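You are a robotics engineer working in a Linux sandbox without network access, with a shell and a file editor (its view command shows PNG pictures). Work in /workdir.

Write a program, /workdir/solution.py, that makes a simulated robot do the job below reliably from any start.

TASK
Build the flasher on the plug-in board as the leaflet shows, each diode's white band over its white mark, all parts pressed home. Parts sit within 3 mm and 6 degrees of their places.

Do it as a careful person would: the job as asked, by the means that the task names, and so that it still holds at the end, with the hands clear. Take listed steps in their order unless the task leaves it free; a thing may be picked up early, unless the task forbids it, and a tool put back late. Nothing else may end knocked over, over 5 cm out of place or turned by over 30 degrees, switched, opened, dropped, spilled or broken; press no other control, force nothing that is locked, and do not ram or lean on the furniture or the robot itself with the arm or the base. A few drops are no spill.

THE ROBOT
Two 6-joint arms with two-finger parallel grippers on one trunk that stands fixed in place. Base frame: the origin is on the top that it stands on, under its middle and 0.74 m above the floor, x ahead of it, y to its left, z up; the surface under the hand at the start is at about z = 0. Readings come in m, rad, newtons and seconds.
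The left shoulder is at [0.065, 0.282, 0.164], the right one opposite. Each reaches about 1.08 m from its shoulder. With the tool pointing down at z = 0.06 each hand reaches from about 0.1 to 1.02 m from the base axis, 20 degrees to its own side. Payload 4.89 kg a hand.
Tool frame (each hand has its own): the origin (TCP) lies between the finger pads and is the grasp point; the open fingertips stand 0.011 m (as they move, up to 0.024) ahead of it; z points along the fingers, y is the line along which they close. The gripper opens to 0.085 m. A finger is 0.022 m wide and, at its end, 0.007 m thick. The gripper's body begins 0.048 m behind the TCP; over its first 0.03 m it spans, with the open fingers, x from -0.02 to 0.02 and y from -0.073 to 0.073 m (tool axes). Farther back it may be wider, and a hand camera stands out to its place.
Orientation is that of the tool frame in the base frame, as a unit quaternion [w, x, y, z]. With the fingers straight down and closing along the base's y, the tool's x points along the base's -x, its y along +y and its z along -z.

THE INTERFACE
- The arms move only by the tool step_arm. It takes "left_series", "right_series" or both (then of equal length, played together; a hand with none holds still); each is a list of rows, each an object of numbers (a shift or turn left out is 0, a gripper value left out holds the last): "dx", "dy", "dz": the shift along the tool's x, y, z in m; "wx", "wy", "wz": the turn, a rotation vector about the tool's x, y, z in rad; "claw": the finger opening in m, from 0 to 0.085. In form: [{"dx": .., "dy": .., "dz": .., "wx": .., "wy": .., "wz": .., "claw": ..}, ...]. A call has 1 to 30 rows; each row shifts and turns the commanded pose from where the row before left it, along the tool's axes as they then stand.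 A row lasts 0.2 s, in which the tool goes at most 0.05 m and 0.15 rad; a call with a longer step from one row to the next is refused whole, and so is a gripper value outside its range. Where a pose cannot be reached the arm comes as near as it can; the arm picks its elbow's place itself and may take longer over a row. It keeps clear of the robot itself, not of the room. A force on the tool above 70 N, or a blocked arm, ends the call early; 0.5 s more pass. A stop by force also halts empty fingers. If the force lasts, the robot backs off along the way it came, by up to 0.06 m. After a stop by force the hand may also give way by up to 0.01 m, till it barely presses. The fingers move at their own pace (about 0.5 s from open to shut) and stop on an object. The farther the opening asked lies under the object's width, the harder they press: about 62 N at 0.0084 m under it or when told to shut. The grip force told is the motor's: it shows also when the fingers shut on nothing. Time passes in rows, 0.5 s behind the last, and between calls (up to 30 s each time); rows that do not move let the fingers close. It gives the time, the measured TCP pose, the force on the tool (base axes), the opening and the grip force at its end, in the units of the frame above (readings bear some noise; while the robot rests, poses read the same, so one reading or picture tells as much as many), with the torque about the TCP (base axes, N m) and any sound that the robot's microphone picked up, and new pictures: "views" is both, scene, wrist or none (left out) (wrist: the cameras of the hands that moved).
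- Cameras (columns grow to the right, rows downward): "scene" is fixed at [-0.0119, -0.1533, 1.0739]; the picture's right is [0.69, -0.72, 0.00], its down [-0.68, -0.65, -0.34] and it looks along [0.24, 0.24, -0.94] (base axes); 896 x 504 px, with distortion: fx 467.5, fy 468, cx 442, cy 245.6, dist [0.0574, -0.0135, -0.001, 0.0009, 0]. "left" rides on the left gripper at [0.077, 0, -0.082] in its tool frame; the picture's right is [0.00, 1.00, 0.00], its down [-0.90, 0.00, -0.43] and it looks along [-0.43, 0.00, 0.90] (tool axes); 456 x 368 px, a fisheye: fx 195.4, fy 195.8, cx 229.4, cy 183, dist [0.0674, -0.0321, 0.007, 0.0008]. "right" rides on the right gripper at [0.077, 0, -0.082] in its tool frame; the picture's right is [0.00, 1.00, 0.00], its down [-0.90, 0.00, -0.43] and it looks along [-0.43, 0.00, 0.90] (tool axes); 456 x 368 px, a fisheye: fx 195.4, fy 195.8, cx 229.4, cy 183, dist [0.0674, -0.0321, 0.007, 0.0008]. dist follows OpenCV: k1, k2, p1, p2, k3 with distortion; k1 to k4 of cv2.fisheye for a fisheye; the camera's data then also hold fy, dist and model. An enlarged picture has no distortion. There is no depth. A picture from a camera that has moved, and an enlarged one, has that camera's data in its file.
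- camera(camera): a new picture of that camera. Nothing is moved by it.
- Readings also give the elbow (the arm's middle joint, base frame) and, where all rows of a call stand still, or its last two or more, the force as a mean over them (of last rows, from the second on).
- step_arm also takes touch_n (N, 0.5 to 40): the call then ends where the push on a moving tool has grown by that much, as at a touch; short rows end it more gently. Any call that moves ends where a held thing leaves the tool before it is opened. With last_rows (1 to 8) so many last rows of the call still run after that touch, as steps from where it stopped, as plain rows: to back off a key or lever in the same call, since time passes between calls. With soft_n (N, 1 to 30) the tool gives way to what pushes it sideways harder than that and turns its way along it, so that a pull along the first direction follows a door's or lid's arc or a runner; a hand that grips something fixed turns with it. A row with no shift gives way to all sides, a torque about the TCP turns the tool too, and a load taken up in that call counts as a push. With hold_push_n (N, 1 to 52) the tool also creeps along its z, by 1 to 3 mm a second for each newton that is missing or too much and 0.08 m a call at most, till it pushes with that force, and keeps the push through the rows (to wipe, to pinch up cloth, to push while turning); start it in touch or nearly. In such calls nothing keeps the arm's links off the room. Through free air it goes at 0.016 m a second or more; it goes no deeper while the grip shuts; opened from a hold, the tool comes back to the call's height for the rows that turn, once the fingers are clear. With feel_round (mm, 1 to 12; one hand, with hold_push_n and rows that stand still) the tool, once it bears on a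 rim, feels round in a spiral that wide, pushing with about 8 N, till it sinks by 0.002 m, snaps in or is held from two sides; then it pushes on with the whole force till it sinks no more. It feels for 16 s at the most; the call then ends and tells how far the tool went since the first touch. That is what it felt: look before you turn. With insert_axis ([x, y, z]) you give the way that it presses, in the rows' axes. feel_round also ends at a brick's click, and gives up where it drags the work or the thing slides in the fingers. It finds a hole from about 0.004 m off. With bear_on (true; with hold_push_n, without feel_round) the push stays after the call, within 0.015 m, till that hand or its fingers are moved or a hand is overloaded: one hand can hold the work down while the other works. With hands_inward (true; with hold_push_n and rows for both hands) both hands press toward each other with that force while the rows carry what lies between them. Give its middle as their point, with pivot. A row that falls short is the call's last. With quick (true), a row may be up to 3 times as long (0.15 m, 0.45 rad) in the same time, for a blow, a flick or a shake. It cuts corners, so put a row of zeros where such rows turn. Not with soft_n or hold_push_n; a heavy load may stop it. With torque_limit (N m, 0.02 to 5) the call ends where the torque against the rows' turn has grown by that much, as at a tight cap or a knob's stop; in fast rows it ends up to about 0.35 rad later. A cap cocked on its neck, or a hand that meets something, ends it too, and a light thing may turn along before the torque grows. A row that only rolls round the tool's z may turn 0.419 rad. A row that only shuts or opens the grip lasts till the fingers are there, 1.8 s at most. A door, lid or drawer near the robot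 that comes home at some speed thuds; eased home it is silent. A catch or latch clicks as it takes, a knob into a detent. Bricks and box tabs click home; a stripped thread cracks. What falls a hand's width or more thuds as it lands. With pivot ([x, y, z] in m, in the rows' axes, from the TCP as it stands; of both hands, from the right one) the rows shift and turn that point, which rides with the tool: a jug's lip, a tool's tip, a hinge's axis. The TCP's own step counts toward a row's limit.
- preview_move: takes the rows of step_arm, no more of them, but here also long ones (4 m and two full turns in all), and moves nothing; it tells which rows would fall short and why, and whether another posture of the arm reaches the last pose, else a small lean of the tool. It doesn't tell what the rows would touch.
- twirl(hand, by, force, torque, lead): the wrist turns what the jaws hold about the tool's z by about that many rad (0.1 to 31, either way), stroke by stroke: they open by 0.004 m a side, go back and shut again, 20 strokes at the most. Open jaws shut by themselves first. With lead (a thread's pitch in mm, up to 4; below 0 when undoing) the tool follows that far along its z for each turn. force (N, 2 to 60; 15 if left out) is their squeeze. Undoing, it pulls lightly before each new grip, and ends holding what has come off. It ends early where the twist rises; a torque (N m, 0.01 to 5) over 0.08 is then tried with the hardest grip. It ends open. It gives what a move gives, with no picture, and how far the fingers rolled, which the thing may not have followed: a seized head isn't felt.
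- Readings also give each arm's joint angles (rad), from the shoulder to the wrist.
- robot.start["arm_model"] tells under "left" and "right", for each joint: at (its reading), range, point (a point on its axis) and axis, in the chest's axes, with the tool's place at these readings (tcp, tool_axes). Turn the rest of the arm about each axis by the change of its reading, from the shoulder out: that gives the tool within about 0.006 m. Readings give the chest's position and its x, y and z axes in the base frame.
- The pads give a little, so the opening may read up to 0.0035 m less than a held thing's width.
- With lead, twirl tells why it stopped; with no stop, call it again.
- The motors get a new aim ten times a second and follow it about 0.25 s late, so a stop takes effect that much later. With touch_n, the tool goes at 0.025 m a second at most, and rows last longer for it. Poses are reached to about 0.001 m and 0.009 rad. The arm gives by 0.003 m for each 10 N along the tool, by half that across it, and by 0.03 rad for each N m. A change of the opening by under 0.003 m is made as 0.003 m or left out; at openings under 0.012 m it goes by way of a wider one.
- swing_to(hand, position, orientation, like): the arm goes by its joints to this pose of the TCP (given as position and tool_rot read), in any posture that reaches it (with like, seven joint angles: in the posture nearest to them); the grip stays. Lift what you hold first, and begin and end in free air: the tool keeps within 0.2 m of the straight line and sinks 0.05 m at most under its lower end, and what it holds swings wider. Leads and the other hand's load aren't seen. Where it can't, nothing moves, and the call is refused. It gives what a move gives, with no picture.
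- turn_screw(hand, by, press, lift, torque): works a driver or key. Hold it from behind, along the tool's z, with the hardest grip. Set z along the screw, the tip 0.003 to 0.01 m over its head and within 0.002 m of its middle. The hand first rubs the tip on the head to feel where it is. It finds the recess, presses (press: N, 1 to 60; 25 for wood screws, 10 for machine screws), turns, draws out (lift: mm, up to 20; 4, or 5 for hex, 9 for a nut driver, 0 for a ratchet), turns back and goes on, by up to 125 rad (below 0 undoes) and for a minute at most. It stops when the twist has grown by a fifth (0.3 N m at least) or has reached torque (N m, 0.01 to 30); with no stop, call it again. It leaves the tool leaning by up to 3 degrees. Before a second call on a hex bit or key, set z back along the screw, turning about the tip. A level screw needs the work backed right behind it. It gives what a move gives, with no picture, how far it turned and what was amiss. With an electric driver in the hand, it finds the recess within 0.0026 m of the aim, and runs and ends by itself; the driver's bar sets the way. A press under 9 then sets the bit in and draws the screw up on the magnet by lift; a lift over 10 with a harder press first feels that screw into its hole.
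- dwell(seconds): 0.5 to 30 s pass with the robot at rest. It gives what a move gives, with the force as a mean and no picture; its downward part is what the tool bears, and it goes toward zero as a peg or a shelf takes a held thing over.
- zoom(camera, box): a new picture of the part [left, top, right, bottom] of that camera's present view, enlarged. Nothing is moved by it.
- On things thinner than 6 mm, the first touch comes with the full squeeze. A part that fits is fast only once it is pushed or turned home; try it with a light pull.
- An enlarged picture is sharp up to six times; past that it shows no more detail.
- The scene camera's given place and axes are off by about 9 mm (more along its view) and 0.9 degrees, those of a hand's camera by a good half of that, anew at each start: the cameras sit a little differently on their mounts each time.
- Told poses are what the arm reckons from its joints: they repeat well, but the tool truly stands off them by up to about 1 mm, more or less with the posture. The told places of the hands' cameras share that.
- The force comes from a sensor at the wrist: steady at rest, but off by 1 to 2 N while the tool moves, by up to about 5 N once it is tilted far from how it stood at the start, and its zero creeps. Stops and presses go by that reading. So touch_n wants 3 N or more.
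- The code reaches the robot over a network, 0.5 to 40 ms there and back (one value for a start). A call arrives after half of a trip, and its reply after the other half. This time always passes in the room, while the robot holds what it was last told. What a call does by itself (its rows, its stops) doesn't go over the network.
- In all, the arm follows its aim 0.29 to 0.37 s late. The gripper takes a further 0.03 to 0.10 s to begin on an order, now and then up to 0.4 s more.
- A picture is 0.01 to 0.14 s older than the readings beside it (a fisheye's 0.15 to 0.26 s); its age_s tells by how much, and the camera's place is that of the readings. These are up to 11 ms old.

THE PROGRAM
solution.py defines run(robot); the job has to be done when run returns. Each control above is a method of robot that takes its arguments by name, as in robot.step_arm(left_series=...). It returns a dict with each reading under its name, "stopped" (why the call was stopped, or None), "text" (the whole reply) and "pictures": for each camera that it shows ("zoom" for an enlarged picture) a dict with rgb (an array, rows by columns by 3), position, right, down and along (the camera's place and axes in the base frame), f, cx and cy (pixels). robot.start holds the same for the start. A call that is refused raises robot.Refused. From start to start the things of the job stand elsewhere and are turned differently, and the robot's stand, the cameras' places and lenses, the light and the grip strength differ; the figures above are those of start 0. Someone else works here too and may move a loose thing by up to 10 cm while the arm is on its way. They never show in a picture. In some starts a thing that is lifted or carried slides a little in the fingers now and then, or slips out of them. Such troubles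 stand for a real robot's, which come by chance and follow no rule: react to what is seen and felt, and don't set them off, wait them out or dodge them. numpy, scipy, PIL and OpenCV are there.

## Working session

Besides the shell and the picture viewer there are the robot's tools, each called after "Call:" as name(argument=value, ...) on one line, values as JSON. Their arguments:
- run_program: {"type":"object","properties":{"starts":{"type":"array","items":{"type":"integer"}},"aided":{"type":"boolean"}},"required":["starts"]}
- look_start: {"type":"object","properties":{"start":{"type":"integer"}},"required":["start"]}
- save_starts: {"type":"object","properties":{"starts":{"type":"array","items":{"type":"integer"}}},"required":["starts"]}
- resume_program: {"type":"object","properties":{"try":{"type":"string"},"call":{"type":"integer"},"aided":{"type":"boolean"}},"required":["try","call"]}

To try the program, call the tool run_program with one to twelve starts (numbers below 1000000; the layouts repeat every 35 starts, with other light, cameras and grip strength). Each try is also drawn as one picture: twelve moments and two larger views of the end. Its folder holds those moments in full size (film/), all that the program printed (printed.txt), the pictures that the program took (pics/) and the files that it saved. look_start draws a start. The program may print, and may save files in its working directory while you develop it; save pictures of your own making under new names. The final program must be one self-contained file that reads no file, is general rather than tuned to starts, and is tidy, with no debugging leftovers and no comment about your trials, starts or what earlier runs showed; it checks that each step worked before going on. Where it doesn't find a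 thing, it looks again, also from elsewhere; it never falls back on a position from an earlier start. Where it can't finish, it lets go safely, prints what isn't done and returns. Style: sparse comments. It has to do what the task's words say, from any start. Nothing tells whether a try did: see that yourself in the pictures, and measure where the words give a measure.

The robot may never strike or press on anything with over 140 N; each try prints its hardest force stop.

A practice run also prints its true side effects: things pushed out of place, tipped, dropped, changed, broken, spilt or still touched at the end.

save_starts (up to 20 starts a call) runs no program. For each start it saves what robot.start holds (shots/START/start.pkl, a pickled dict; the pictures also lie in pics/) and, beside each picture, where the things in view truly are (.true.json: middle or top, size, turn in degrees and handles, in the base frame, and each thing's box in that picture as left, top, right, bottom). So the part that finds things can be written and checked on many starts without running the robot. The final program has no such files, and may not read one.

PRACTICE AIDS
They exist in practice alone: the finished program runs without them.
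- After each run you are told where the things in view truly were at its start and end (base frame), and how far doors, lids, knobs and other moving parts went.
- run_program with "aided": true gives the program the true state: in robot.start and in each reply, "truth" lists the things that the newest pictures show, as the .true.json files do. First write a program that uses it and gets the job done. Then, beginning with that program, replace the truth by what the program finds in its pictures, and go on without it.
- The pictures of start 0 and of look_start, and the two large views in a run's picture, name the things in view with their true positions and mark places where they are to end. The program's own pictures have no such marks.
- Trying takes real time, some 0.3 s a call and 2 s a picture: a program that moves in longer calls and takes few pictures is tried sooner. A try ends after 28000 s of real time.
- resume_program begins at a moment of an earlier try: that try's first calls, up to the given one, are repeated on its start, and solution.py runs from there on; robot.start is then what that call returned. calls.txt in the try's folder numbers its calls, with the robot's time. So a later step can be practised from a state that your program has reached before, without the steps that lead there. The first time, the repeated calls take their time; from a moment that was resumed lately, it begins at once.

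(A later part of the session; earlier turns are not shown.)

```bash
cd /workdir; cat src/10_head.py src/20_geom.py src/30_arm.py
```

```text
"""Builds the flasher: one hand picks each part up, the other takes it by its top and plugs it in."""
import functools
import itertools
from collections import namedtuple

import cv2
import numpy as np
from scipy.optimize import least_squares
from scipy.spatial.transform import Rotation

MM = 1e-3
HANDS = ("left", "right")
OTHER = {"left": "right", "right": "left"}
X, Y, Z = np.eye(3)
RNG = np.random.default_rng(0)

# The board's frame: origin in the middle of its top, x toward the +9 V rail, y to the left.
BOARD_SIZE = np.array([230, 280, 22]) * MM
HOLDER_SIZE = np.array([236, 118, 20]) * MM
LEAFLET_SIZE = np.array([2, 420, 297]) * MM
LEAFLET_LEAN = np.radians(27)

# The leaflet's steps: colour, place on the board (mm) and the turn of the part's long axis (degrees).
STEPS = [
    [("white", -46, 0, 90), ("white", -96, 48, 90), ("white", -96, -48, 90)],
    [("black", -62, 107.5, 0), ("black", -62, -92.5, 0)],
    [("orange", -18, 62, 90), ("orange", -18, -62, 90)],
    [("green", 18, -100, 0), ("red", 18, 100, 0)],
    [("blue", 68, 35, 0), ("blue", 68, -35, 0)],
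    [("beige", 68, 100, 0), ("beige", 68, -100, 0)],
]
NAMES = {"white": "link plug", "black": "transistor", "orange": "capacitor", "green": "green diode",
         "red": "red diode", "blue": "blue resistor", "beige": "beige resistor"}
DIODES = ("green", "red")

# A part's frame: origin in the middle of its body, x along it, pins toward -z, a diode's band toward -x.
PIN_LENGTH, PIN_RADIUS = 16 * MM, 2 * MM


def half_size(colour):
    return np.array([17, 15, 12.5] if colour == "black" else [19, 9, 12.5]) * MM


def pin_places(colour):
    return np.array([(-11, -7.5), (11, -7.5), (0, 7.5)] if colour == "black" else [(-9.5, 0), (9.5, 0)]) * MM


class Setback(Exception):
    """A step that did not work and may be tried again."""


class Slip(Exception):
    """A part has left the fingers."""


# ---------------------------------------------------------------- poses and solids

def pose(turn=np.eye(3), place=np.zeros(3)):
    turn, place = np.asarray(turn, float), np.asarray(place, float)
    T = np.zeros(np.broadcast_shapes(turn.shape[:-2], place.shape[:-1]) + (4, 4))
    T[..., :3, :3], T[..., :3, 3], T[..., 3, 3] = turn, place, 1
    return T


def shift(place):
    return pose(place=place)


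def rotation(vector):
    vector = np.array(vector, float)
    return Rotation.from_rotvec(vector.reshape(-1, 3)).as_matrix().reshape(vector.shape[:-1] + (3, 3))


def about(axis, angle):
    return rotation(np.asarray(angle, float)[..., None] * axis)


def rotvec(turn):
    return Rotation.from_matrix(np.array(turn).reshape(-1, 3, 3)).as_rotvec().reshape(turn.shape[:-2] + (3,))


def nudge(six):
    return pose(rotation(six[..., 3:]), six[..., :3])


def inverse(T):
    back = np.swapaxes(T[..., :3, :3], -1, -2)
    return pose(back, -(back @ T[..., :3, 3:])[..., 0])


def carry(T, points):
    """Points (n, 3) moved by poses (..., 4, 4)."""
    return points @ np.swapaxes(T[..., :3, :3], -1, -2) + T[..., None, :3, 3]


def unit(v):
    return v / np.maximum(np.linalg.norm(v, axis=-1, keepdims=True), 1e-12)


def axes_from(z, x):
    z, x = np.broadcast_arrays(unit(np.asarray(z, float)), np.asarray(x, float))
    y = unit(np.cross(z, x))
    return np.stack([np.cross(y, z), y, z], -1)


def apart(A, B):
    """Distance and angle between poses."""
    trace = (A[..., :3, :3] * B[..., :3, :3]).sum((-1, -2))
    return np.linalg.norm(A[..., :3, 3] - B[..., :3, 3], axis=-1), np.arccos(np.clip((trace - 1) / 2, -1, 1))


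def between(A, B, share):
    share = np.asarray(share, float)[..., None]
    turn = A[:3, :3] @ rotation(share * rotvec(A[:3, :3].T @ B[:3, :3]))
    return pose(turn, A[:3, 3] + share * (B[:3, 3] - A[:3, 3]))


def grid(*ranges):
    return np.stack(np.meshgrid(*ranges, indexing="ij"), -1).reshape(-1, len(ranges))


# A solid is a rounded box, held as one row: middle (3), axes (9), half size (3), radius of the rounding.

def box(low, high):
    low, high = np.minimum(low, high), np.maximum(low, high)
    return np.r_[(low + high) / 2, np.eye(3).ravel(), (high - low) / 2, 0][None]


def box_mm(x, y, z):
    return box(*np.array([x, y, z]).T * MM)


def balls(start, end, radius, count):
    share = np.linspace(0, 1, count)[:, None]
    middles = np.asarray(start, float)[..., None, :] * (1 - share) + np.asarray(end, float)[..., None, :] * share
    rest = np.broadcast_to(np.r_[np.eye(3).ravel(), 0, 0, 0, radius], middles.shape[:-1] + (13,))
    return np.concatenate([middles, rest], -1)


def join(*groups):
    lead = np.broadcast_shapes(*(g.shape[:-2] for g in groups))
    return np.concatenate([np.broadcast_to(g, lead + g.shape[-2:]) for g in groups], -2)


def placed(T, solids):
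    turned = T[..., None, :3, :3] @ solids[:, 3:12].reshape(-1, 3, 3)
    lead = turned.shape[:-2]
    return np.concatenate([carry(T, solids[:, :3]), turned.reshape(lead + (9,)),
                           np.broadcast_to(solids[:, 12:], lead + (4,))], -1)


def point_gaps(points, solids):
    """Distances (..., k) from points to the surfaces of k solids."""
    axes = solids[:, 3:12].reshape(-1, 3, 3)
    local = points @ axes.transpose(1, 0, 2).reshape(3, -1) - np.einsum("ki,kij->kj", solids[:, :3], axes).ravel()
    out = np.abs(local.reshape(points.shape[:-1] + (-1, 3))) - solids[:, 12:15]
    inside = np.minimum(np.maximum(np.maximum(out[..., 0], out[..., 1]), out[..., 2]), 0)
    np.maximum(out, 0, out=out)
    return np.sqrt(np.einsum("...i,...i", out, out)) + inside - solids[:, 15]


def box_gaps(a, b):
    """Lower bound of the distance between paired solids, by separating axes."""
    A, B = a[:, 3:12].reshape(-1, 3, 3), b[:, 3:12].reshape(-1, 3, 3)
    R = A.transpose(0, 2, 1) @ B
    t = np.einsum("nij,ni->nj", A, b[:, :3] - a[:, :3])
    own, other = np.broadcast_to(np.eye(3), R.shape), R.transpose(0, 2, 1)
    crossed = np.cross(own[:, :, None], other[:, None, :]).reshape(-1, 9, 3)
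    corner = t - np.clip(t, -a[:, 12:15], a[:, 12:15])
    axes = np.concatenate([own, other, crossed, corner[:, None]], 1)
    length = np.linalg.norm(axes, axis=-1)
    gap = np.abs(axes @ t[..., None]) - np.abs(axes) @ a[:, 12:15, None] - np.abs(axes @ R) @ b[:, 12:15, None]
    return np.where(length > 1e-6, gap[..., 0] / np.maximum(length, 1e-6), -1).max(1) - a[:, 15] - b[:, 15]


def clearance(moving, fixed, enough=0.03):
    """Least gap (...) between solids (..., n) and fixed solids, counted up to `enough`."""
    lead, moving = moving.shape[:-2], moving.reshape((-1,) + moving.shape[-2:])
    least = np.full(len(moving), float(enough))
    if not len(moving) or not len(fixed):
        return least.reshape(lead)
    reach = np.linalg.norm(moving[..., 12:15], axis=-1) + moving[..., 15]
    middle = moving[..., :3].mean(0)
    spread = (np.linalg.norm(moving[..., :3] - middle, axis=-1) + reach).max(0)
    near = point_gaps(middle, fixed) - spread[:, None] < enough
    if near.any():
        rows = near.any(1)
        moving, reach, fixed = moving[:, rows], reach[:, rows], fixed[near.any(0)]
        gaps = point_gaps(moving[..., :3], fixed) - reach[..., None]
        i, j, k = np.nonzero((gaps < enough) & moving[..., 12:15].any(-1)[..., None])
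        gaps[i, j, k] = np.maximum(gaps[i, j, k], box_gaps(moving[i, j], fixed[k]))
        least = np.minimum(least, gaps.min((1, 2)))
    return least.reshape(lead)


def first_hit(eye, rays, solids):
    """How far along each ray (in its own length) the first solid lies."""
    hit = np.full(rays.shape[:-1], np.inf, np.float32)
    ways = unit(rays.reshape(-1, 3))
    middle, toward = unit(ways.mean(0)), solids[:, :3] - eye
    size = (np.linalg.norm(solids[:, 12:15], axis=1) + solids[:, 15]) / np.linalg.norm(toward, axis=1)
    cone = np.arccos(min((ways @ middle).min(), 1)) + np.where(size < 1, np.arcsin(np.minimum(size, 1)), np.pi)
    for solid in solids[np.arccos(np.clip(unit(toward) @ middle, -1, 1)) <= cone]:
        to = solid[:3] - eye
        if solid[15]:
            length, along = (rays * rays).sum(-1), rays @ to
            inside = along ** 2 - length * (to @ to - solid[15] ** 2)
            t = np.where(inside > 0, (along - np.sqrt(np.abs(inside))) / length, np.inf)
        else:
            axes = solid[3:12].reshape(3, 3)
            slope = 1 / (rays @ axes + 1e-12)
            mid, wide = (to @ axes) * slope, solid[12:15] * np.abs(slope)
            low, high = mid - wide, mid + wide
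            t = np.maximum(np.maximum(low[..., 0], low[..., 1]), low[..., 2])
            t[t > np.minimum(np.minimum(high[..., 0], high[..., 1]), high[..., 2])] = np.inf
        hit = np.where((t > 0) & (t < hit), t, hit)
    return hit


def part_solids(colour):
    half = half_size(colour)
    solids = [box(-half, half)]
    for x, y in pin_places(colour):
        solids.append(box([x - PIN_RADIUS, y - PIN_RADIUS, -half[2] - PIN_LENGTH],
                          [x + PIN_RADIUS, y + PIN_RADIUS, -half[2]]))
    return join(*solids)


def fingertip(opening):
    """How far the fingertips stand ahead of the TCP."""
    return np.interp(opening / MM, [0, 18, 38, 55, 70, 85], [24, 23.8, 22, 19.5, 16, 11]) * MM


def finger_solids(opening):
    tip, y = fingertip(opening) / MM, opening / MM / 2
    return join(*(box_mm((-wide, wide), (side * inner, side * outer), (back, front)) for side in (-1, 1)
                  for wide, inner, outer, back, front in ((11, y, y + 7, tip - 38, tip),
                                                          (7.5, y + 7, y + 13.5, tip - 38, tip - 6),
                                                          (14, y, y + 30, -50, tip - 38))))


def gripper_solids(opening):
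    return join(finger_solids(opening),
                box_mm((-20, 20), (-70, 70), (-105, -43)),
                box_mm((-55, -30), (-16, 16), (-124, -85)),
                box_mm((30, 100), (-15, 15), (-132, -84)),
                balls(-0.125 * Z, -0.265 * Z, 0.043, 6))


def swept(solids, length):
    """The room that solids in the tool's frame take as the tool comes in along its z."""
    return solids + np.eye(16)[14] * length / 2 - np.eye(16)[2] * length / 2


def column(x, y, radius, height):
    slab = box([-radius, -0.415 * radius, 0], [radius, 0.415 * radius, height])
    return placed(pose(about(Z, np.arange(4) * np.pi / 4), [x, y, 0]), slab)[:, 0]


TRUNK = join(column(0, 0, 0.051, 0.072),
             box_mm((-120, 74), (-26, 26), (72, 98)),
             box_mm((-120, -50), (-34, 34), (72, 118)),
             balls([-0.002, 0, 0.1], [-0.19, 0, 0.9], 0.022, 30))


# ---------------------------------------------------------------- arms

class Arm:
    """Kinematics and shape of one arm, measured off the told arm model."""

    def __init__(self, start, hand):
        model, joints = start["arm_model"][hand], [0, 1, 3, 4, 5, 6]
        points = np.array(model["point"])[joints] + start["chest position"]
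        axes = np.array(model["axis"])[joints]
        self.side = 1.0 if hand == "left" else -1.0
        self.limits = np.array(model["range"])[joints]
        self.base = points[0]
        self.upper, self.fore = (np.linalg.norm(np.cross(points[k + 1] - points[k], axes[1])) for k in (1, 2))
        self.offsets = (points[1:5] - points[0]) @ axes[1]
        self.wrist = np.linalg.norm(np.cross(points[5] - points[4], axes[5]))
        self.tool = abs((np.array(model["tcp"]) + start["chest position"] - points[4]) @ axes[5])
        self.allowed = np.c_[np.maximum(self.limits[:, 0] + 0.06, [-3, -3, 0.25, -3, 0.3, -4]),
                             np.minimum(self.limits[:, 1] - 0.06, [3, 3, 3, 5, 2.6, 4])]
        self.foot = join(column(*self.base[:2], 0.076, 0.025), column(*self.base[:2], 0.064, 0.235))

    def skeleton(self, q):
        q = np.asarray(q, float)[..., None]
        yaw, bend = -self.side * q[..., 0, :], q[..., 1, :] + q[..., 2, :]
        pitch = bend - q[..., 3, :]
        out, across = np.cos(yaw) * X + np.sin(yaw) * Y, np.cos(yaw) * Y - np.sin(yaw) * X
        elbow = self.base + self.upper * (np.sin(q[..., 1, :]) * out + np.cos(q[..., 1, :]) * Z)
        wrist = elbow + self.fore * (np.sin(bend) * out + np.cos(bend) * Z)
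        link, under = np.cos(pitch) * out - np.sin(pitch) * Z, -np.sin(pitch) * out - np.cos(pitch) * Z
        z = np.sin(q[..., 4, :]) * under - self.side * np.cos(q[..., 4, :]) * across
        x = self.side * np.sin(q[..., 5, :]) * np.cross(z, link) - np.cos(q[..., 5, :]) * link
        place = wrist + self.offsets[3] * across + self.wrist * link + self.tool * z
        return pose(np.stack([x, np.cross(z, x), z], -1), place), across, elbow, wrist, link

    def forward(self, q):
        return self.skeleton(q)[0]

    def solve(self, T, strict=True):
        """Joint angles for tool poses; nan where there are none."""
        x, z = T[..., :3, 0], T[..., :3, 2]
        d = T[..., :3, 3] - self.tool * z - self.base
        with np.errstate(invalid="ignore"):
            radius = np.hypot(d[..., 0], d[..., 1])
            yaw = np.arctan2(d[..., 1], d[..., 0]) - np.arcsin(self.offsets[3] / radius)
            cos, sin = np.cos(yaw), np.sin(yaw)
            q5 = np.arccos(np.clip(self.side * (z[..., 0] * sin - z[..., 1] * cos), -1, 1))
            pitch = np.arctan2(-z[..., 0] * cos - z[..., 1] * sin, -z[..., 2])
            link = np.stack([np.cos(pitch) * cos, np.cos(pitch) * sin, -np.sin(pitch)], -1)
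            out = d[..., 0] * cos + d[..., 1] * sin - self.wrist * np.cos(pitch)
            up = d[..., 2] + self.wrist * np.sin(pitch)
            q3 = np.arccos((out ** 2 + up ** 2 - self.upper ** 2 - self.fore ** 2) / (2 * self.upper * self.fore))
            q2 = np.arctan2(out, up) - np.arctan2(self.fore * np.sin(q3), self.upper + self.fore * np.cos(q3))
            q6 = np.arctan2(self.side * (x * np.cross(z, link)).sum(-1), -(x * link).sum(-1))
            q = np.stack([-self.side * yaw, q2, q3, q2 + q3 - pitch, q5, q6], -1)
            middle = self.limits.mean(1)
            q = middle + (q - middle + np.pi) % (2 * np.pi) - np.pi
            good = np.isfinite(q).all(-1)
            if strict:
                good &= ((q > self.allowed[:, 0]) & (q < self.allowed[:, 1])).all(-1) & (radius > 0.17)
        return np.where(good[..., None], q, np.nan)

    def solids(self, q, hand_solids):
        """The arm's inner links, its forearm, and its wrist with the hand."""
        T, across, elbow, wrist, link = self.skeleton(q)
        inward = -self.side * across
        inner = join(balls(self.base + 0.08 * inward, self.base + 0.15 * inward, 0.064, 3),
                     balls(self.base + 0.138 * inward, elbow + 0.138 * inward, 0.056, 8),
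                     balls(elbow + 0.15 * inward, elbow + 0.01 * inward, 0.066, 4))
        fore = balls(elbow + 0.007 * inward, wrist + 0.007 * inward, 0.046, 9)
        outer = join(balls(wrist - 0.015 * inward, wrist + 0.134 * inward, 0.046, 5),
                     balls(wrist + 0.134 * inward - 0.02 * link, wrist + 0.134 * inward + 0.05 * link, 0.046, 3),
                     placed(T, hand_solids))
        return inner, fore, outer

    def room(self, q, hand_solids, fixed, enough=0.03):
        """Least gap of the arm to fixed solids and to itself."""
        q = np.atleast_2d(q)
        inner, fore, outer = self.solids(q, hand_solids)
        gap = np.minimum(clearance(join(inner, fore, outer), fixed, enough), clearance(outer, self.foot, enough))
        for links, own in ((inner, outer), (fore, outer[:, 8:])):
            local = np.einsum("nlok,nokj->nloj", links[:, :, None, :3] - own[:, None, :, :3],
                              own[..., 3:12].reshape(len(q), -1, 3, 3))
            gaps = np.linalg.norm(np.maximum(np.abs(local) - own[:, None, :, 12:15], 0), axis=-1)
            gap = np.minimum(gap, (gaps - links[:, :, None, 15] - own[:, None, :, 15]).min((1, 2)) + 0.004)
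        return gap

    def steps(self, a, b, shift_step, turn_step):
        """Joint angles from a to b, so close together that the tool's steps keep within these bounds."""
        T = self.forward(np.linspace(a, b, 9))
        way, turn = apart(T[:-1], T[1:])
        count = max(8 * way.max() / shift_step, 8 * turn.max() / turn_step, np.abs(b - a).max() / turn_step)
        return np.linspace(a, b, int(count) + 2)[1:]

    def route(self, start, goal, hand_solids, fixed, margin=0.012):
        """Corners of a free path in joint space, or None."""
        ends = self.room(np.array([start, goal]), hand_solids, fixed) - MM
        places = self.forward(np.array([start, goal]))[:, :3, 3]

        def free(a, b):
            q = self.steps(a, b, 0.015, 0.08)
            T = self.forward(q)
            if not np.isfinite(self.solve(T, strict=False)).all():
                return False
            wrist = T[:, :3, 3] - self.tool * T[:, :3, 2] - self.base
            away = np.linalg.norm(T[:, None, :3, 3] - places, axis=-1)
            need = np.minimum((ends + 0.25 * np.maximum(away - 0.02, 0)).min(1), margin)
            return (np.abs(self.solve(T, strict=False) - q).max() < 0.01 and np.hypot(*wrist[:, :2].T).min() > 0.155
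                    and (self.room(q, hand_solids, fixed, margin + MM) >= need).all())

        if free(start, goal):
            return [start, goal]
        trees = [[(start, None)], [(goal, None)]]
        for attempt in range(300):
            if attempt < 6:
                root = self.forward([start, goal][attempt % 2])
                aim = self.solve(shift(Z * 0.07 * (attempt // 2 + 1)) @ root)
            else:
                share = RNG.uniform(0, 1, 6)
                aim = start * share + goal * (1 - share) + RNG.normal(size=6) * min(0.25 + attempt / 150, 0.9)
                aim = np.clip(aim - [0, 0.1, 0.2, 0.3, 0, 0], *self.allowed.T)
            if not np.isfinite(aim).all() or self.room(aim, hand_solids, fixed)[0] < margin:
                continue
            linked = []
            for tree in trees:
                nearest = sorted(tree, key=lambda node: np.abs(node[0] - aim).sum())[:2]
                parent = next((node for node in nearest if free(node[0], aim)), None)
                if parent:
                    tree.append((aim, parent))
                    linked.append(tree[-1])
            if len(linked) == 2:
                path = []
                for node in (linked[0], linked[1][1]):
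                    path.reverse()
                    while node:
                        path.append(node[0])
                        node = node[1]
                k = 0
                while k < len(path) - 2:
                    if free(path[k], path[k + 2]):
                        del path[k + 1]
                    else:
                        k += 1
                return path
        return None
```

```bash
cd /workdir; cat src/40_view.py src/50_fit.py
```

```text
# ---------------------------------------------------------------- pictures

class View:
    """A pinhole picture with the pose of its camera."""

    def __init__(self, picture, camera, hand):
        self.rgb, self.camera, self.hand = picture["rgb"], camera, hand
        self.f, self.centre = picture["f"], np.array([picture["cx"], picture["cy"]])
        self.size = np.array(self.rgb.shape[1::-1])

    @property
    def eye(self):
        return self.camera[:3, 3]

    def soft(self, blur):
        return cv2.GaussianBlur(self.rgb.astype(np.float32), (0, 0), blur) + 8

    def tone(self, blur):
        """The picture's logarithm, against the grey of the board."""
        return np.log(self.soft(blur)) - self.hand.grey

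    def project(self, points):
        """Pixels and depths of points."""
        local = (points - self.eye) @ self.camera[:3, :3]
        depth = np.maximum(local[..., 2], 1e-3)
        return local[..., :2] * (self.f / depth)[..., None] + self.centre, depth

    def rays(self, pixels):
        flat = (pixels - self.centre) / self.f
        return np.concatenate([flat, np.ones_like(flat[..., :1])], -1) @ self.camera[:3, :3].T

    def on_level(self, pixels, height):
        rays = self.rays(np.asarray(pixels, float))
        return self.eye + rays * ((height - self.eye[2]) / np.minimum(rays[..., 2:], -1e-3))

    def shows(self, points, border=0):
        pixels = self.project(points)[0]
        return ((pixels >= border) & (pixels <= self.size - 1 - border)).all(-1)

    def open_to(self, points, blockers=TRUNK):
        return first_hit(self.eye, points - self.eye, join(self.robot, blockers)) > 1

    def sample(self, image, points):
        pixels = self.project(points)[0].astype(np.float32)
        return cv2.remap(image, pixels[..., 0], pixels[..., 1], cv2.INTER_LINEAR, borderMode=cv2.BORDER_REPLICATE)


def told_camera(picture):
    return pose(axes_from(picture["along"], picture["right"]), picture["position"])


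def fisheye_pixels(lens, local):
    radius = np.maximum(np.hypot(local[..., 0], local[..., 1]), 1e-9)
    angle = np.arctan2(radius, local[..., 2])
    bent = angle * np.polyval(np.r_[lens["dist"][3::-1], 1], angle ** 2)
    return local[..., :2] * (bent / radius)[..., None] * [lens["f"], lens["fy"]] + [lens["cx"], lens["cy"]]


def slot_pose(slot):
    """Pose of a part that is home, in the board's frame."""
    colour, x, y, turn = slot
    return pose(about(Z, np.radians(turn)), [x * MM, y * MM, half_size(colour)[2]])


def slot_sockets(slot):
    pins = pin_places(slot[0])
    return carry(slot_pose(slot), np.c_[pins, np.full(len(pins), -half_size(slot[0])[2])])


SOCKETS = np.concatenate([slot_sockets(slot) for step in STEPS for slot in step])


def log_grey(view):
    return np.log(cv2.cvtColor(view.rgb, cv2.COLOR_RGB2GRAY).astype(np.float32) + 20)


def spot_board(view, guess, reach, swing):
    """Rough pose of the board from its pattern of sockets, within `reach` and `swing` of a guess, or None."""
    cell, pad = 2 * MM, 70
    ticks = np.arange(-int(reach / cell) - pad, int(reach / cell) + pad + 1) * cell
    points = carry(guess, grid(ticks, ticks, [0])).reshape(len(ticks), len(ticks), 3)
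    dark = cv2.morphologyEx(view.sample(log_grey(view), points), cv2.MORPH_BLACKHAT, np.ones((5, 5), np.uint8))
    spots = cv2.morphologyEx(dark, cv2.MORPH_OPEN, np.ones((2, 2), np.uint8)) * view.shows(points)
    spots = cv2.GaussianBlur(cv2.dilate(np.minimum(spots / 0.3, 1), np.ones((3, 3), np.uint8)), (0, 0), 0.8)
    spots -= cv2.blur(spots, (15, 15))
    size, best = len(ticks) - 2 * pad, (0.3, None)
    height = view.eye[2] - guess[2, 3]
    for turn, lower in itertools.product(np.arange(-swing, swing, 0.025), np.arange(-3, 4) * 0.005):
        scale = height / (height + lower)
        cells = np.round(SOCKETS @ about(Z, turn).T * scale / cell).astype(int) + pad
        votes = sum(spots[i:i + size, j:j + size] for i, j, _ in cells) / len(cells)
        i, j = np.unravel_index(votes.argmax(), votes.shape)
        if votes[i, j] > best[0]:
            place = view.eye + (points[i + pad, j + pad] - view.eye) / scale
            best = votes[i, j], pose(guess[:3, :3] @ about(Z, turn), place)
    return best[1]


def find_sockets(view, places, search):
    """Indices and pixels of the sockets whose rims are seen within `search` of these places."""
    cell, grey = 0.25 * MM, log_grey(view)
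    count = int(search / cell) + 20
    ticks = np.arange(-count, count + 1) * cell
    patch = grid(ticks, ticks, [0]).reshape(len(ticks), len(ticks), 3)
    radii = np.hypot(*np.mgrid[-20:21, -20:21]) * cell
    found, pixels = [], []
    for k in np.nonzero(view.shows(places, 10))[0]:
        rim = (radii - 2.7 * MM) / max(0.9 * MM, 1.6 * view.project(places[k])[1] / view.f)
        template = (rim * np.exp(-rim ** 2)).astype(np.float32)
        match = cv2.matchTemplate(view.sample(grey, places[k] + patch), template, cv2.TM_CCOEFF_NORMED)
        i, j = np.unravel_index(match.argmax(), match.shape)
        if match[i, j] > 0.4 and 0 < i < len(match) - 1 and 0 < j < len(match) - 1:
            fine = [(a - c) / (2 * (a - 2 * b + c) - 1e-9) for a, b, c in (match[i - 1:i + 2, j], match[i, j - 1:j + 2])]
            found.append(k)
            pixels.append(view.project(places[k] + np.r_[np.add([i, j], fine) - len(match) // 2, 0] * cell)[0])
    return np.array(found, int), np.array(pixels).reshape(-1, 2)


def level_pose(values):
    return pose(about(Z, values[3]), values[:3])


def heading(T):
    return np.arctan2(T[1, 0], T[0, 0])


def match_board(view, board):
    """Sockets seen in a view whose camera is only roughly known, and where the board then seems to be."""
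    board = spot_board(view, board, 0.03, 0.075)
    if board is None:
        return None
    values = np.r_[board[:3, 3], heading(board)]
    for search in (5 * MM, 2 * MM):
        found, pixels = find_sockets(view, carry(level_pose(values), SOCKETS), search)
        if len(found) < 10:
            return None
        fit = least_squares(lambda v: (view.project(carry(level_pose(v), SOCKETS[found]))[0] - pixels).ravel(),
                            values, loss="cauchy", f_scale=search / MM / 3, x_scale=[MM, MM, MM, 0.01])
        values = fit.x
    good = np.abs(fit.fun).reshape(-1, 2).max(1) < 1.5
    return (found[good], pixels[good], level_pose(values)) if good.sum() >= 12 else None


# ---------------------------------------------------------------- finding parts in pictures

# Colours against the board's grey: log(red / green), log(blue / green), log(green).
PALETTE = {"white": (0.02, 0, 0.23), "black": (0.02, 0.03, -1.05), "orange": (0.55, -0.66, -0.33),
           "green": (-0.7, -0.41, -0.28), "red": (0.93, -0.03, -0.83), "blue": (-0.37, 0.55, -0.57),
           "beige": (0.09, -0.19, 0.09), "mat": (-0.25, -0.11, -0.38), "table": (0.14, -0.2, -0.2),
           "holder": (0.21, -0.3, -0.17), "holder's side": (0.33, -0.48, -0.8), "board": (0, 0, 0)}
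SEEN, SURE = 0.15, 5
BAND = 7 * MM
ROUNDING = 1.2 * MM
FLIPS = pose(np.array([np.eye(3), about(X, np.pi), about(Y, np.pi), about(Z, np.pi)]))


def likeness(tone, *colours):
    """For each of these colours, how likely it is at each pixel."""
    u, v, light = tone[..., 0] - tone[..., 1], tone[..., 2] - tone[..., 1], tone[..., 1]
    odds = {}
    for name, (mean_u, mean_v, mean_light) in PALETTE.items():
        depth = float(np.hypot(mean_u, mean_v))
        cos, sin = (mean_u / depth, mean_v / depth) if depth else (1.0, 0.0)
        paler = (u * cos + v * sin - depth) / (0.04 + 0.25 * depth)
        hue = (v * cos - u * sin) / (0.035 + 0.07 * depth)
        brighter = np.maximum((light - mean_light) / (0.3 if name == "black" else 0.16), (mean_light - light) / 0.5)
        odds[name] = (1 + (paler ** 2 + hue ** 2 + brighter ** 2) / 8) ** -6
    total = sum(odds.values()) + 1e-3
    return [odds[colour] / total for colour in colours]


def edge_maps(tone):
    """Thin edges, sorted into eight directions."""
    dx, dy = cv2.Sobel(tone, cv2.CV_32F, 1, 0) / 8, cv2.Sobel(tone, cv2.CV_32F, 0, 1) / 8
    xx, yy, xy = (dx * dx).sum(-1), (dy * dy).sum(-1), (dx * dy).sum(-1)
    strength, angle = np.sqrt(np.hypot(xx - yy, 2 * xy)), 0.5 * np.arctan2(2 * xy, xx - yy)
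    rows, columns = np.mgrid[:len(tone), :len(tone)].astype(np.float32)
    ahead, behind = (cv2.remap(strength, columns + side * np.cos(angle), rows + side * np.sin(angle), cv2.INTER_LINEAR)
                     for side in (1, -1))
    thin = strength ** 2 / (strength ** 2 + 0.04 ** 2) * ((strength >= ahead) & (strength >= behind))
    off = (angle[..., None] + np.pi / 2 - np.arange(8, dtype=np.float32) * np.pi / 8 + np.pi / 2) % np.pi - np.pi / 2
    return thin[..., None] * np.exp(-(off / 0.4) ** 2)


def box_edges(half, count):
    """Points along the nine edges that are seen from the box's positive corner, with the axis of each."""
    points, axes = [], []
    for axis, (a, b) in itertools.product(range(3), ((1, 1), (1, -1), (-1, 1))):
        for share in (np.arange(count) + 0.5) / count * 2 - 1:
            points.append(np.roll([0.9 * share, a, b], axis) * half)
            axes.append(axis)
    return np.array(points), np.array(axes)


class Evidence:
    """What several pictures show of one spot, as maps on which poses of a part of one colour are scored."""

    CELL, SIDE = 0.6 * MM, 160

    def __init__(self, views, colour, middle, blockers, shaded=False):
        self.views, self.colour, self.middle, self.half = views, colour, middle, half_size(colour)
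        self.shaded = shaded
        self.blockers = [join(view.robot, blockers) for view in views]
        ticks = (np.arange(self.SIDE) - self.SIDE / 2) * self.CELL
        plane = grid(ticks, ticks, [0])[:, [1, 0, 2]]
        cameras, depths, colours, edges = [], [], [], []
        self.distances = np.array([np.linalg.norm(middle - view.eye) for view in views], np.float32)
        for view, distance, solids in zip(views, self.distances, self.blockers):
            cameras.append(pose(axes_from(middle - view.eye, view.camera[:3, 0]), view.eye))
            points = carry(cameras[-1], plane + distance * Z).reshape(self.SIDE, self.SIDE, 3)
            tone = view.sample(view.tone(max(0.6, 0.55 * self.CELL * view.f / view.project(middle)[1])), points)
            depth = first_hit(view.eye, points[::2, ::2] - view.eye, solids).repeat(2, 0).repeat(2, 1) * distance
            depths.append(np.where(view.shows(points, 2), depth, 0))
            own, white, board = likeness(tone, colour, "white", "board")
            colours.append(np.dstack([own, white + 0.6 * board]))
            edges.append(edge_maps(tone))
        self.cameras, self.depth = inverse(np.array(cameras)), np.array(depths, np.float32).ravel()
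        self.colours = [np.array([cv2.GaussianBlur(c, (0, 0), blur) for c in colours]).ravel() for blur in (3, 1)]
        self.edges = [np.array([np.minimum(cv2.GaussianBlur(e, (0, 0), blur) * blur * 2.3, 1) for e in edges]).ravel()
                      for blur in (3, 1.2)]
        self.edge_points, self.edge_axes = box_edges(self.half, 4)
        self.face_axes = np.repeat(np.arange(3), 16)
        ticks = np.array([-0.8, -0.3, 0.3, 0.8])
        self.face_points = np.concatenate([np.roll(grid([1], ticks, ticks), axis, 1) for axis in range(3)]) * self.half

    def cells(self, local, points):
        """Map cells of points given in the part's frame, and whether they are in the open."""
        seen = points.astype(np.float32) @ np.swapaxes(local[..., :3, :3], -1, -2) + local[..., None, :3, 3]
        scale = self.distances[:, None, None] / self.CELL / seen[..., 2]
        column, row = (np.clip(seen[..., k] * scale + self.SIDE / 2 + 0.5, 0, self.SIDE - 1).astype(int) for k in (0, 1))
        cells = (np.arange(len(self.views))[:, None, None] * self.SIDE + row) * self.SIDE + column
        return cells, self.depth[cells] > seen[..., 2] - 1.5 * MM

    def score(self, poses, level=1, pins=False, share=False):
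        """How well poses explain the pictures: by the outline, the colour of the faces and, if asked, the pins."""
        local = (self.cameras[:, None] @ poses).astype(np.float32)
        toward = -unit((local[..., None, :3, 3] @ local[..., :3, :3])[..., 0, :])
        sides = np.sign(toward)[..., None, :]
        slant = np.sqrt(np.maximum(1 - toward ** 2, 0))
        bins = np.round(np.arctan2(local[..., 1, :3], local[..., 0, :3]) / (np.pi / 8)).astype(int) % 8
        cells, shown = self.cells(local, self.edge_points * sides)
        weights = [shown * (slant * self.half / 2 / MM)[..., self.edge_axes]]
        values = [self.edges[level][cells * 8 + bins[..., self.edge_axes]] - 0.25]
        points = self.face_points * sides
        cells, shown = self.cells(local, points)
        band = (points[..., 0] < BAND - self.half[0]) & (self.colour in DIODES)
        worth = 0.03 * (not self.shaded or self.colour not in ("white", "beige", "black"))
        weights.append(shown * (np.abs(toward) * self.half.prod() / self.half * worth / MM ** 2)[..., self.face_axes])
        values.append(self.colours[level][cells * 2 + band] - 0.4)
        if pins:
            x, y, below, side = np.array([(x, y, below * MM, side) for x, y in pin_places(self.colour)
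                                          for below in (3, 6, 9, 12) for side in (-1, 1)]).T
            across = unit(np.cross(toward, Z))[..., None, :] * (side * 0.9 * PIN_RADIUS)[:, None]
            points = np.c_[x, y, -self.half[2] - below] + across
            cells, shown = self.cells(local, points)
            passing = points[..., :2] + toward[..., None, :2] * (below / np.maximum(toward[..., 2:], 1e-3))[..., None]
            weights.append((shown & (np.abs(passing) > self.half[:2] + MM).any(-1)) * 3 * slant[..., 2:])
            values.append(self.edges[1][cells * 8 + bins[..., 2:]] - 0.3)
        totals = [(weight * value).sum((0, 2)) for weight, value in zip(weights, values)]
        if share:
            return [total / (0.7 * weight.sum((0, 2)) + 15 * len(self.views)) for total, weight in zip(totals, weights)]
        return sum(totals) / len(self.views)

    def climb(self, poses, judge, rounds, count=40):
        """Improves each pose by random steps that shrink."""
        for level, step, turn in rounds:
            steps = RNG.normal(size=(len(poses), count, 6)) * np.repeat([step * MM, np.radians(turn)], 3)
            steps *= RNG.random(steps.shape) < 0.6
            steps[:, 0] = 0
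            trials = poses[:, None] @ nudge(steps)
            scores = judge(trials.reshape(-1, 4, 4), level).reshape(len(poses), count)
            poses = trials[np.arange(len(poses)), scores.argmax(1)]
        return poses, scores.max(1)

    def search(self, ground, hints=()):
        """The best pose of a part that rests on the ground near the middle, and the scores of its flips."""
        tips = np.c_[pin_places(self.colour), np.full(len(pin_places(self.colour)), -self.half[2] - PIN_LENGTH + MM)]
        corners = grid(*np.c_[-self.half, self.half])
        ground = ground[point_gaps(self.middle, ground) < 0.06]

        def judge(poses, level, pins=False):
            gaps = point_gaps(carry(poses, corners), ground).min((1, 2))
            if pins:
                ends = point_gaps(carry(poses, tips), ground).min(1)
                gaps = np.minimum(gaps, np.where(poses[:, 2, 2] > 0.99, np.minimum(ends[:, 0], ends.min(1).clip(0)), ends.min(1)))
            return self.score(poses, level, pins) + 2.5 * np.minimum(gaps / MM + 1.5, 0) - pins * np.maximum(gaps / MM - 3, 0)

        ticks = np.arange(-3, 4) * 3 * MM
        places = self.middle * [1, 1, 0] + grid(ticks, ticks, [0])
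        floor = 0.2 - first_hit(self.middle * [1, 1, 0] + 0.2 * Z, -Z[None], ground)[0]
        seeds = [np.reshape(hints, (-1, 4, 4))]
        for turn, height in ((about(X, np.pi / 2), self.half[1]), (about(Y, np.pi / 2), self.half[0]),
                             (np.eye(3), self.half[2]), (np.eye(3), self.half[2] + PIN_LENGTH)):
            yaws = np.arange(0, 2 * np.pi if self.colour in DIODES else np.pi, np.pi / 12)
            trials = pose((about(Z, yaws) @ turn)[:, None], places + (floor + height) * Z).reshape(-1, 4, 4)
            seeds.append(distinct(trials, judge(trials, 0), 3))
        trials = pose(Rotation.random(2000, rng=RNG).as_matrix(),
                      self.middle * [1, 1, 0] + (floor + 0.019) * Z + RNG.normal(size=(2000, 3)) * 4 * MM)
        seeds.append(distinct(trials, judge(trials, 0), 10))
        poses, scores = self.climb(np.concatenate(seeds), judge, [(0, 2.5, 9)] * 3 + [(0, 1.5, 6)] * 2 + [(1, 1, 4)] * 2)
        poses = distinct(poses, scores, 4)
        if self.colour == "black":
            swaps = pose(np.array([np.eye(3), about(Z, np.pi / 2), about(X, np.pi / 2), about(Y, np.pi / 2)]))
            poses = np.concatenate([poses[1:], poses[0] @ swaps])
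        poses = self.climb(poses, judge, [(0, 1.5, 4), (1, 1, 4), (1, 1, 3), (1, 0.6, 2), (1, 0.4, 1.5)])[0]
        trials = (poses[:, None] @ FLIPS).reshape(-1, 4, 4)
        trials = trials[np.argsort(-judge(trials, 1, True))[:4]]
        poses, scores = self.climb(trials, lambda poses, level: judge(poses, level, True), [(1, 0.6, 2), (1, 0.3, 1)])
        best = self.polish(poses[scores.argmax()])
        scores = judge(best @ FLIPS, 1, True)
        return self.settle(best @ FLIPS[scores.argmax()], floor), scores[scores.argmax() ^ np.arange(4)]

    def polish(self, start, spread=(4, 4, 4, 12, 12, 12), reaches=(2, 1.2, 0.8, 0.6), slack=None):
        """Fits the body's edges exactly. `spread` (mm, degrees) tells how well the starting pose is known."""
        prior = np.r_[np.multiply(spread, np.repeat([MM, np.pi / 180], 3)),
                      np.repeat(np.full(len(self.views), 0.5) if slack is None else slack, 2) * MM]
        values, (edge_points, axes) = np.zeros(len(prior)), box_edges(self.half - ROUNDING, 8)
        images = [view.soft(max(0.6, 0.2 * MM * view.f / view.project(self.middle)[1])) for view in self.views]
        for reach in np.multiply(reaches, MM):
            T, rows, misses, weights = start @ nudge(values[:6]), [], [], []
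            for k, view in enumerate(self.views):
                eye = carry(inverse(T), view.eye[None])[0]
                inner, along = edge_points * np.sign(eye), np.eye(3)[axes]
                outward = np.sign(inner) * (1 - along)
                normal = unit(np.cross(along, eye - inner))
                normal *= np.sign((normal * outward).sum(1, keepdims=True) + 1e-9)
                facing = (outward * eye > self.half).sum(1)
                points = inner + ROUNDING * np.where(facing[:, None] == 2, unit(outward), normal)
                places, normal_world = carry(T, points), normal @ T[:3, :3].T
                keep = (facing > 0) & view.shows(places, 4) & (np.abs(unit(eye)[axes]) < 0.97)
                for side in (-MM, MM):
                    rays = places + side * normal_world - view.eye
                    keep &= first_hit(view.eye, rays, self.blockers[k]) > 1 - 2 * MM / self.distances[k]
                drift = self.cameras[k, :2, :3]
                ticks = np.arange(-24, 25) * reach / 12
                lines = (places + values[6 + 2 * k:8 + 2 * k] @ drift)[:, None] + ticks[:, None] * normal_world[:, None]
                profile = sum(view.sample(images[k], lines + step * MM * (along @ T[:3, :3].T)[:, None])
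                              for step in (-0.7, 0, 0.7)) / 3
                profile /= profile.mean(1, keepdims=True)
                slope = np.linalg.norm(profile[:, 4:] - profile[:, :-4], axis=-1) / (reach / 3 / MM)
                peaks = (slope[:, 1:-1] >= slope[:, :-2]) & (slope[:, 1:-1] >= slope[:, 2:])
                merit = peaks * slope[:, 1:-1] / (slope[:, 1:-1] + 0.2) * np.exp(-0.5 * (ticks[3:-3] / reach) ** 2)
                row = np.zeros((len(points), len(prior)))
                row[:, :6] = np.c_[normal, np.cross(points, normal)]
                row[:, 6 + 2 * k:8 + 2 * k] = normal_world @ drift.T
                rows.append(row)
                misses.append(ticks[3:-3][merit.argmax(1)])
                weights.append(keep * merit.max(1) * np.where(facing == 2, 0.5, 1))
            rows, misses, weights, step = np.concatenate(rows), np.concatenate(misses), np.concatenate(weights), 0 * values
            for _ in range(4):
                weight = weights / (1 + ((misses - rows @ step) / (0.5 * reach)) ** 2) / (0.5 * MM) ** 2
                step = np.linalg.solve(rows.T * weight @ rows + np.diag(prior ** -2),
                                       rows.T @ (weight * misses) - values / prior ** 2)
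            values += step
        return start @ nudge(values[:6])

    def quality(self, T):
        edges, colour = np.ravel(self.score(T[None], share=True))
        return float(edges if self.shaded else edges + 0.3 * min(colour, 0.3) + min(colour + 0.1, 0))

    def settle(self, T, floor):
        """Lays a pose flat on the floor if it nearly lies so."""
        k = np.argmax(np.abs(T[2, :3]))
        up = T[:3, k] * np.sign(T[2, k])
        height = floor + self.half[k] + (PIN_LENGTH if k == 2 and T[2, 2] > 0 and T[2, 3] - floor > 0.02 else 0)
        if up[2] < np.cos(np.radians(5.5)) or abs(T[2, 3] - height) > 2.5 * MM:
            return T
        flat = pose(rotation(np.cross(up, Z)) @ T[:3, :3], np.r_[T[:2, 3], height])
        return self.polish(flat, np.r_[3 - 2.7 * np.eye(3)[k], 0.15 + 5 * np.eye(3)[k]], (1, 0.6))


def distinct(poses, scores, count):
    """The best poses that differ from each other."""
    poses, chosen = poses[np.argsort(-scores)[:300]], []
    while len(poses) and len(chosen) < count:
        chosen.append(poses[0])
        gap, angle = apart(poses, (poses[0] @ FLIPS)[:, None])
        poses = poses[(gap[0] > 5 * MM) | (angle.min(0) > 0.35)]
    return np.array(chosen)


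def fit_outline(views, guess, outline, inward, channel, reach, swing):
    """The level pose near a guess at which a thing's outline stands out most in one mix of the colour channels."""
    views = [view for view in views if view.shows(carry(guess, outline)).sum() > 2]
    images, best = [view.tone(1) @ np.float32(channel) for view in views], guess
    ticks = np.linspace(-1, 1, 9)
    while views and reach > MM:
        x, y, turn = grid(ticks * reach, ticks * reach, ticks * swing).T
        trials = best @ pose(about(Z, turn), np.c_[x, y, 0 * x])
        inner, outer = (carry(trials, outline + side * inward * max(reach / 5, MM)) for side in (1, -1))
        score = -20 * sum(apart(trials, guess) * np.array([[1], [0.1]]))
        for view, image in zip(views, images):
            middle = carry(best, outline)
            seen = view.shows(middle, 5) & view.open_to(middle)
            if seen.any():
                score += np.tanh((view.sample(image, inner[:, seen]) - view.sample(image, outer[:, seen])) / 0.4).sum(1)
        best, reach, swing = trials[score.argmax()], reach / 2, swing / 1.8
    return best


def rectangle(half_x, half_y, count):
    """Points round a rectangle, with the inward direction at each."""
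    share = np.linspace(-0.95, 0.95, count)
    points = np.r_[grid([-half_x, half_x], share * half_y, [0]), grid(share * half_x, [-half_y, half_y], [0])]
    return points, -np.sign(points) * (np.abs(points) >= [half_x, half_y, 1])


def fit_holder(views, guess, reach, swing):
    outline, inward = rectangle(*HOLDER_SIZE[:2] / 2, 16)
    return fit_outline(views, guess, outline + HOLDER_SIZE[2] / 2 * Z, inward, (1, 0, 0), reach, swing)


def fit_leaflet(views, guess):
    outline, inward = rectangle(LEAFLET_SIZE[2] / 2, LEAFLET_SIZE[1] / 2, 16)
    upright = LEAFLET_PLATE @ pose(about(Y, -np.pi / 2))
    outline, inward = carry(upright, outline), inward @ upright[:3, :3].T
    low = outline[:, 2] < 0.16
    return fit_outline(views, guess, outline[low], inward[low], (-1.5, 0, 2), 0.18, 0.25)


def overhead(views, points, blockers):
    """The median of what the pictures show at these points of a level, where nothing hides them."""
    count, layers = np.zeros(points.shape[:2], int), np.full((8,) + points.shape, np.nan, np.float32)
    for view in views:
        seen = view.shows(points) & (count < len(layers))
        if seen.any():
            seen[seen] = view.open_to(points[seen], blockers)
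            layers[count[seen], *np.nonzero(seen)] = view.sample(view.tone(1), points)[seen]
            count += seen
    layers.sort(0)
    middle = [np.take_along_axis(layers, k[None, ..., None], 0)[0] for k in (np.maximum(count - 1, 0) // 2, count // 2)]
    return np.nan_to_num(sum(middle) / 2), count > 0


def blobs(views, middle, reach, colours, ground, blockers):
    """For each colour, the places where a patch of it stands out, best first, with their strength."""
    cell = 2 * MM
    xs, ys = (np.arange(-half, half, cell) for half in reach)
    points = middle * [1, 1, 0] + grid(xs, ys, [0.019])
    points[:, 2] += 0.024 * (point_gaps(points - 0.005 * Z, ground).min(1) < -4 * MM)
    points = points.reshape(len(xs), len(ys), 3)
    tone, known = overhead(views, points, blockers)

    def mean(image, blur):
        return cv2.GaussianBlur(image * known, (0, 0), blur) / (cv2.GaussianBlur(np.float32(known), (0, 0), blur) + 0.1)

    lighter = np.tanh((mean(tone[..., 1] + 1, 2) - mean(tone[..., 1] + 1, 12)) / 0.15)
    found = {}
    for colour, likely in zip(colours, likeness(tone, *colours)):
        if colour in ("white", "beige"):
            likely = likely * (0.5 + 0.5 * lighter)
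        strength = (mean(likely, 3.5) - 0.8 * mean(likely, 14)) * known
        peaks = np.nonzero((strength >= cv2.dilate(strength, np.ones((11, 11), np.uint8))) & (strength > 0.1))
        found[colour] = sorted(zip(strength[peaks], points[peaks]), key=lambda peak: -peak[0])
    return found


def views_of(views, middle, blockers):
    """The sharpest picture of a spot from each place that has it in the open."""
    corners = middle + grid([-0.02, 0.02], [-0.02, 0.02], [0])
    showing = [view for view in views if view.shows(corners).all() and view.open_to(corners, blockers).sum() >= 2]
    return list({tuple(view.eye.round(2)): view for view in sorted(showing, key=lambda view: view.f)}.values())
```

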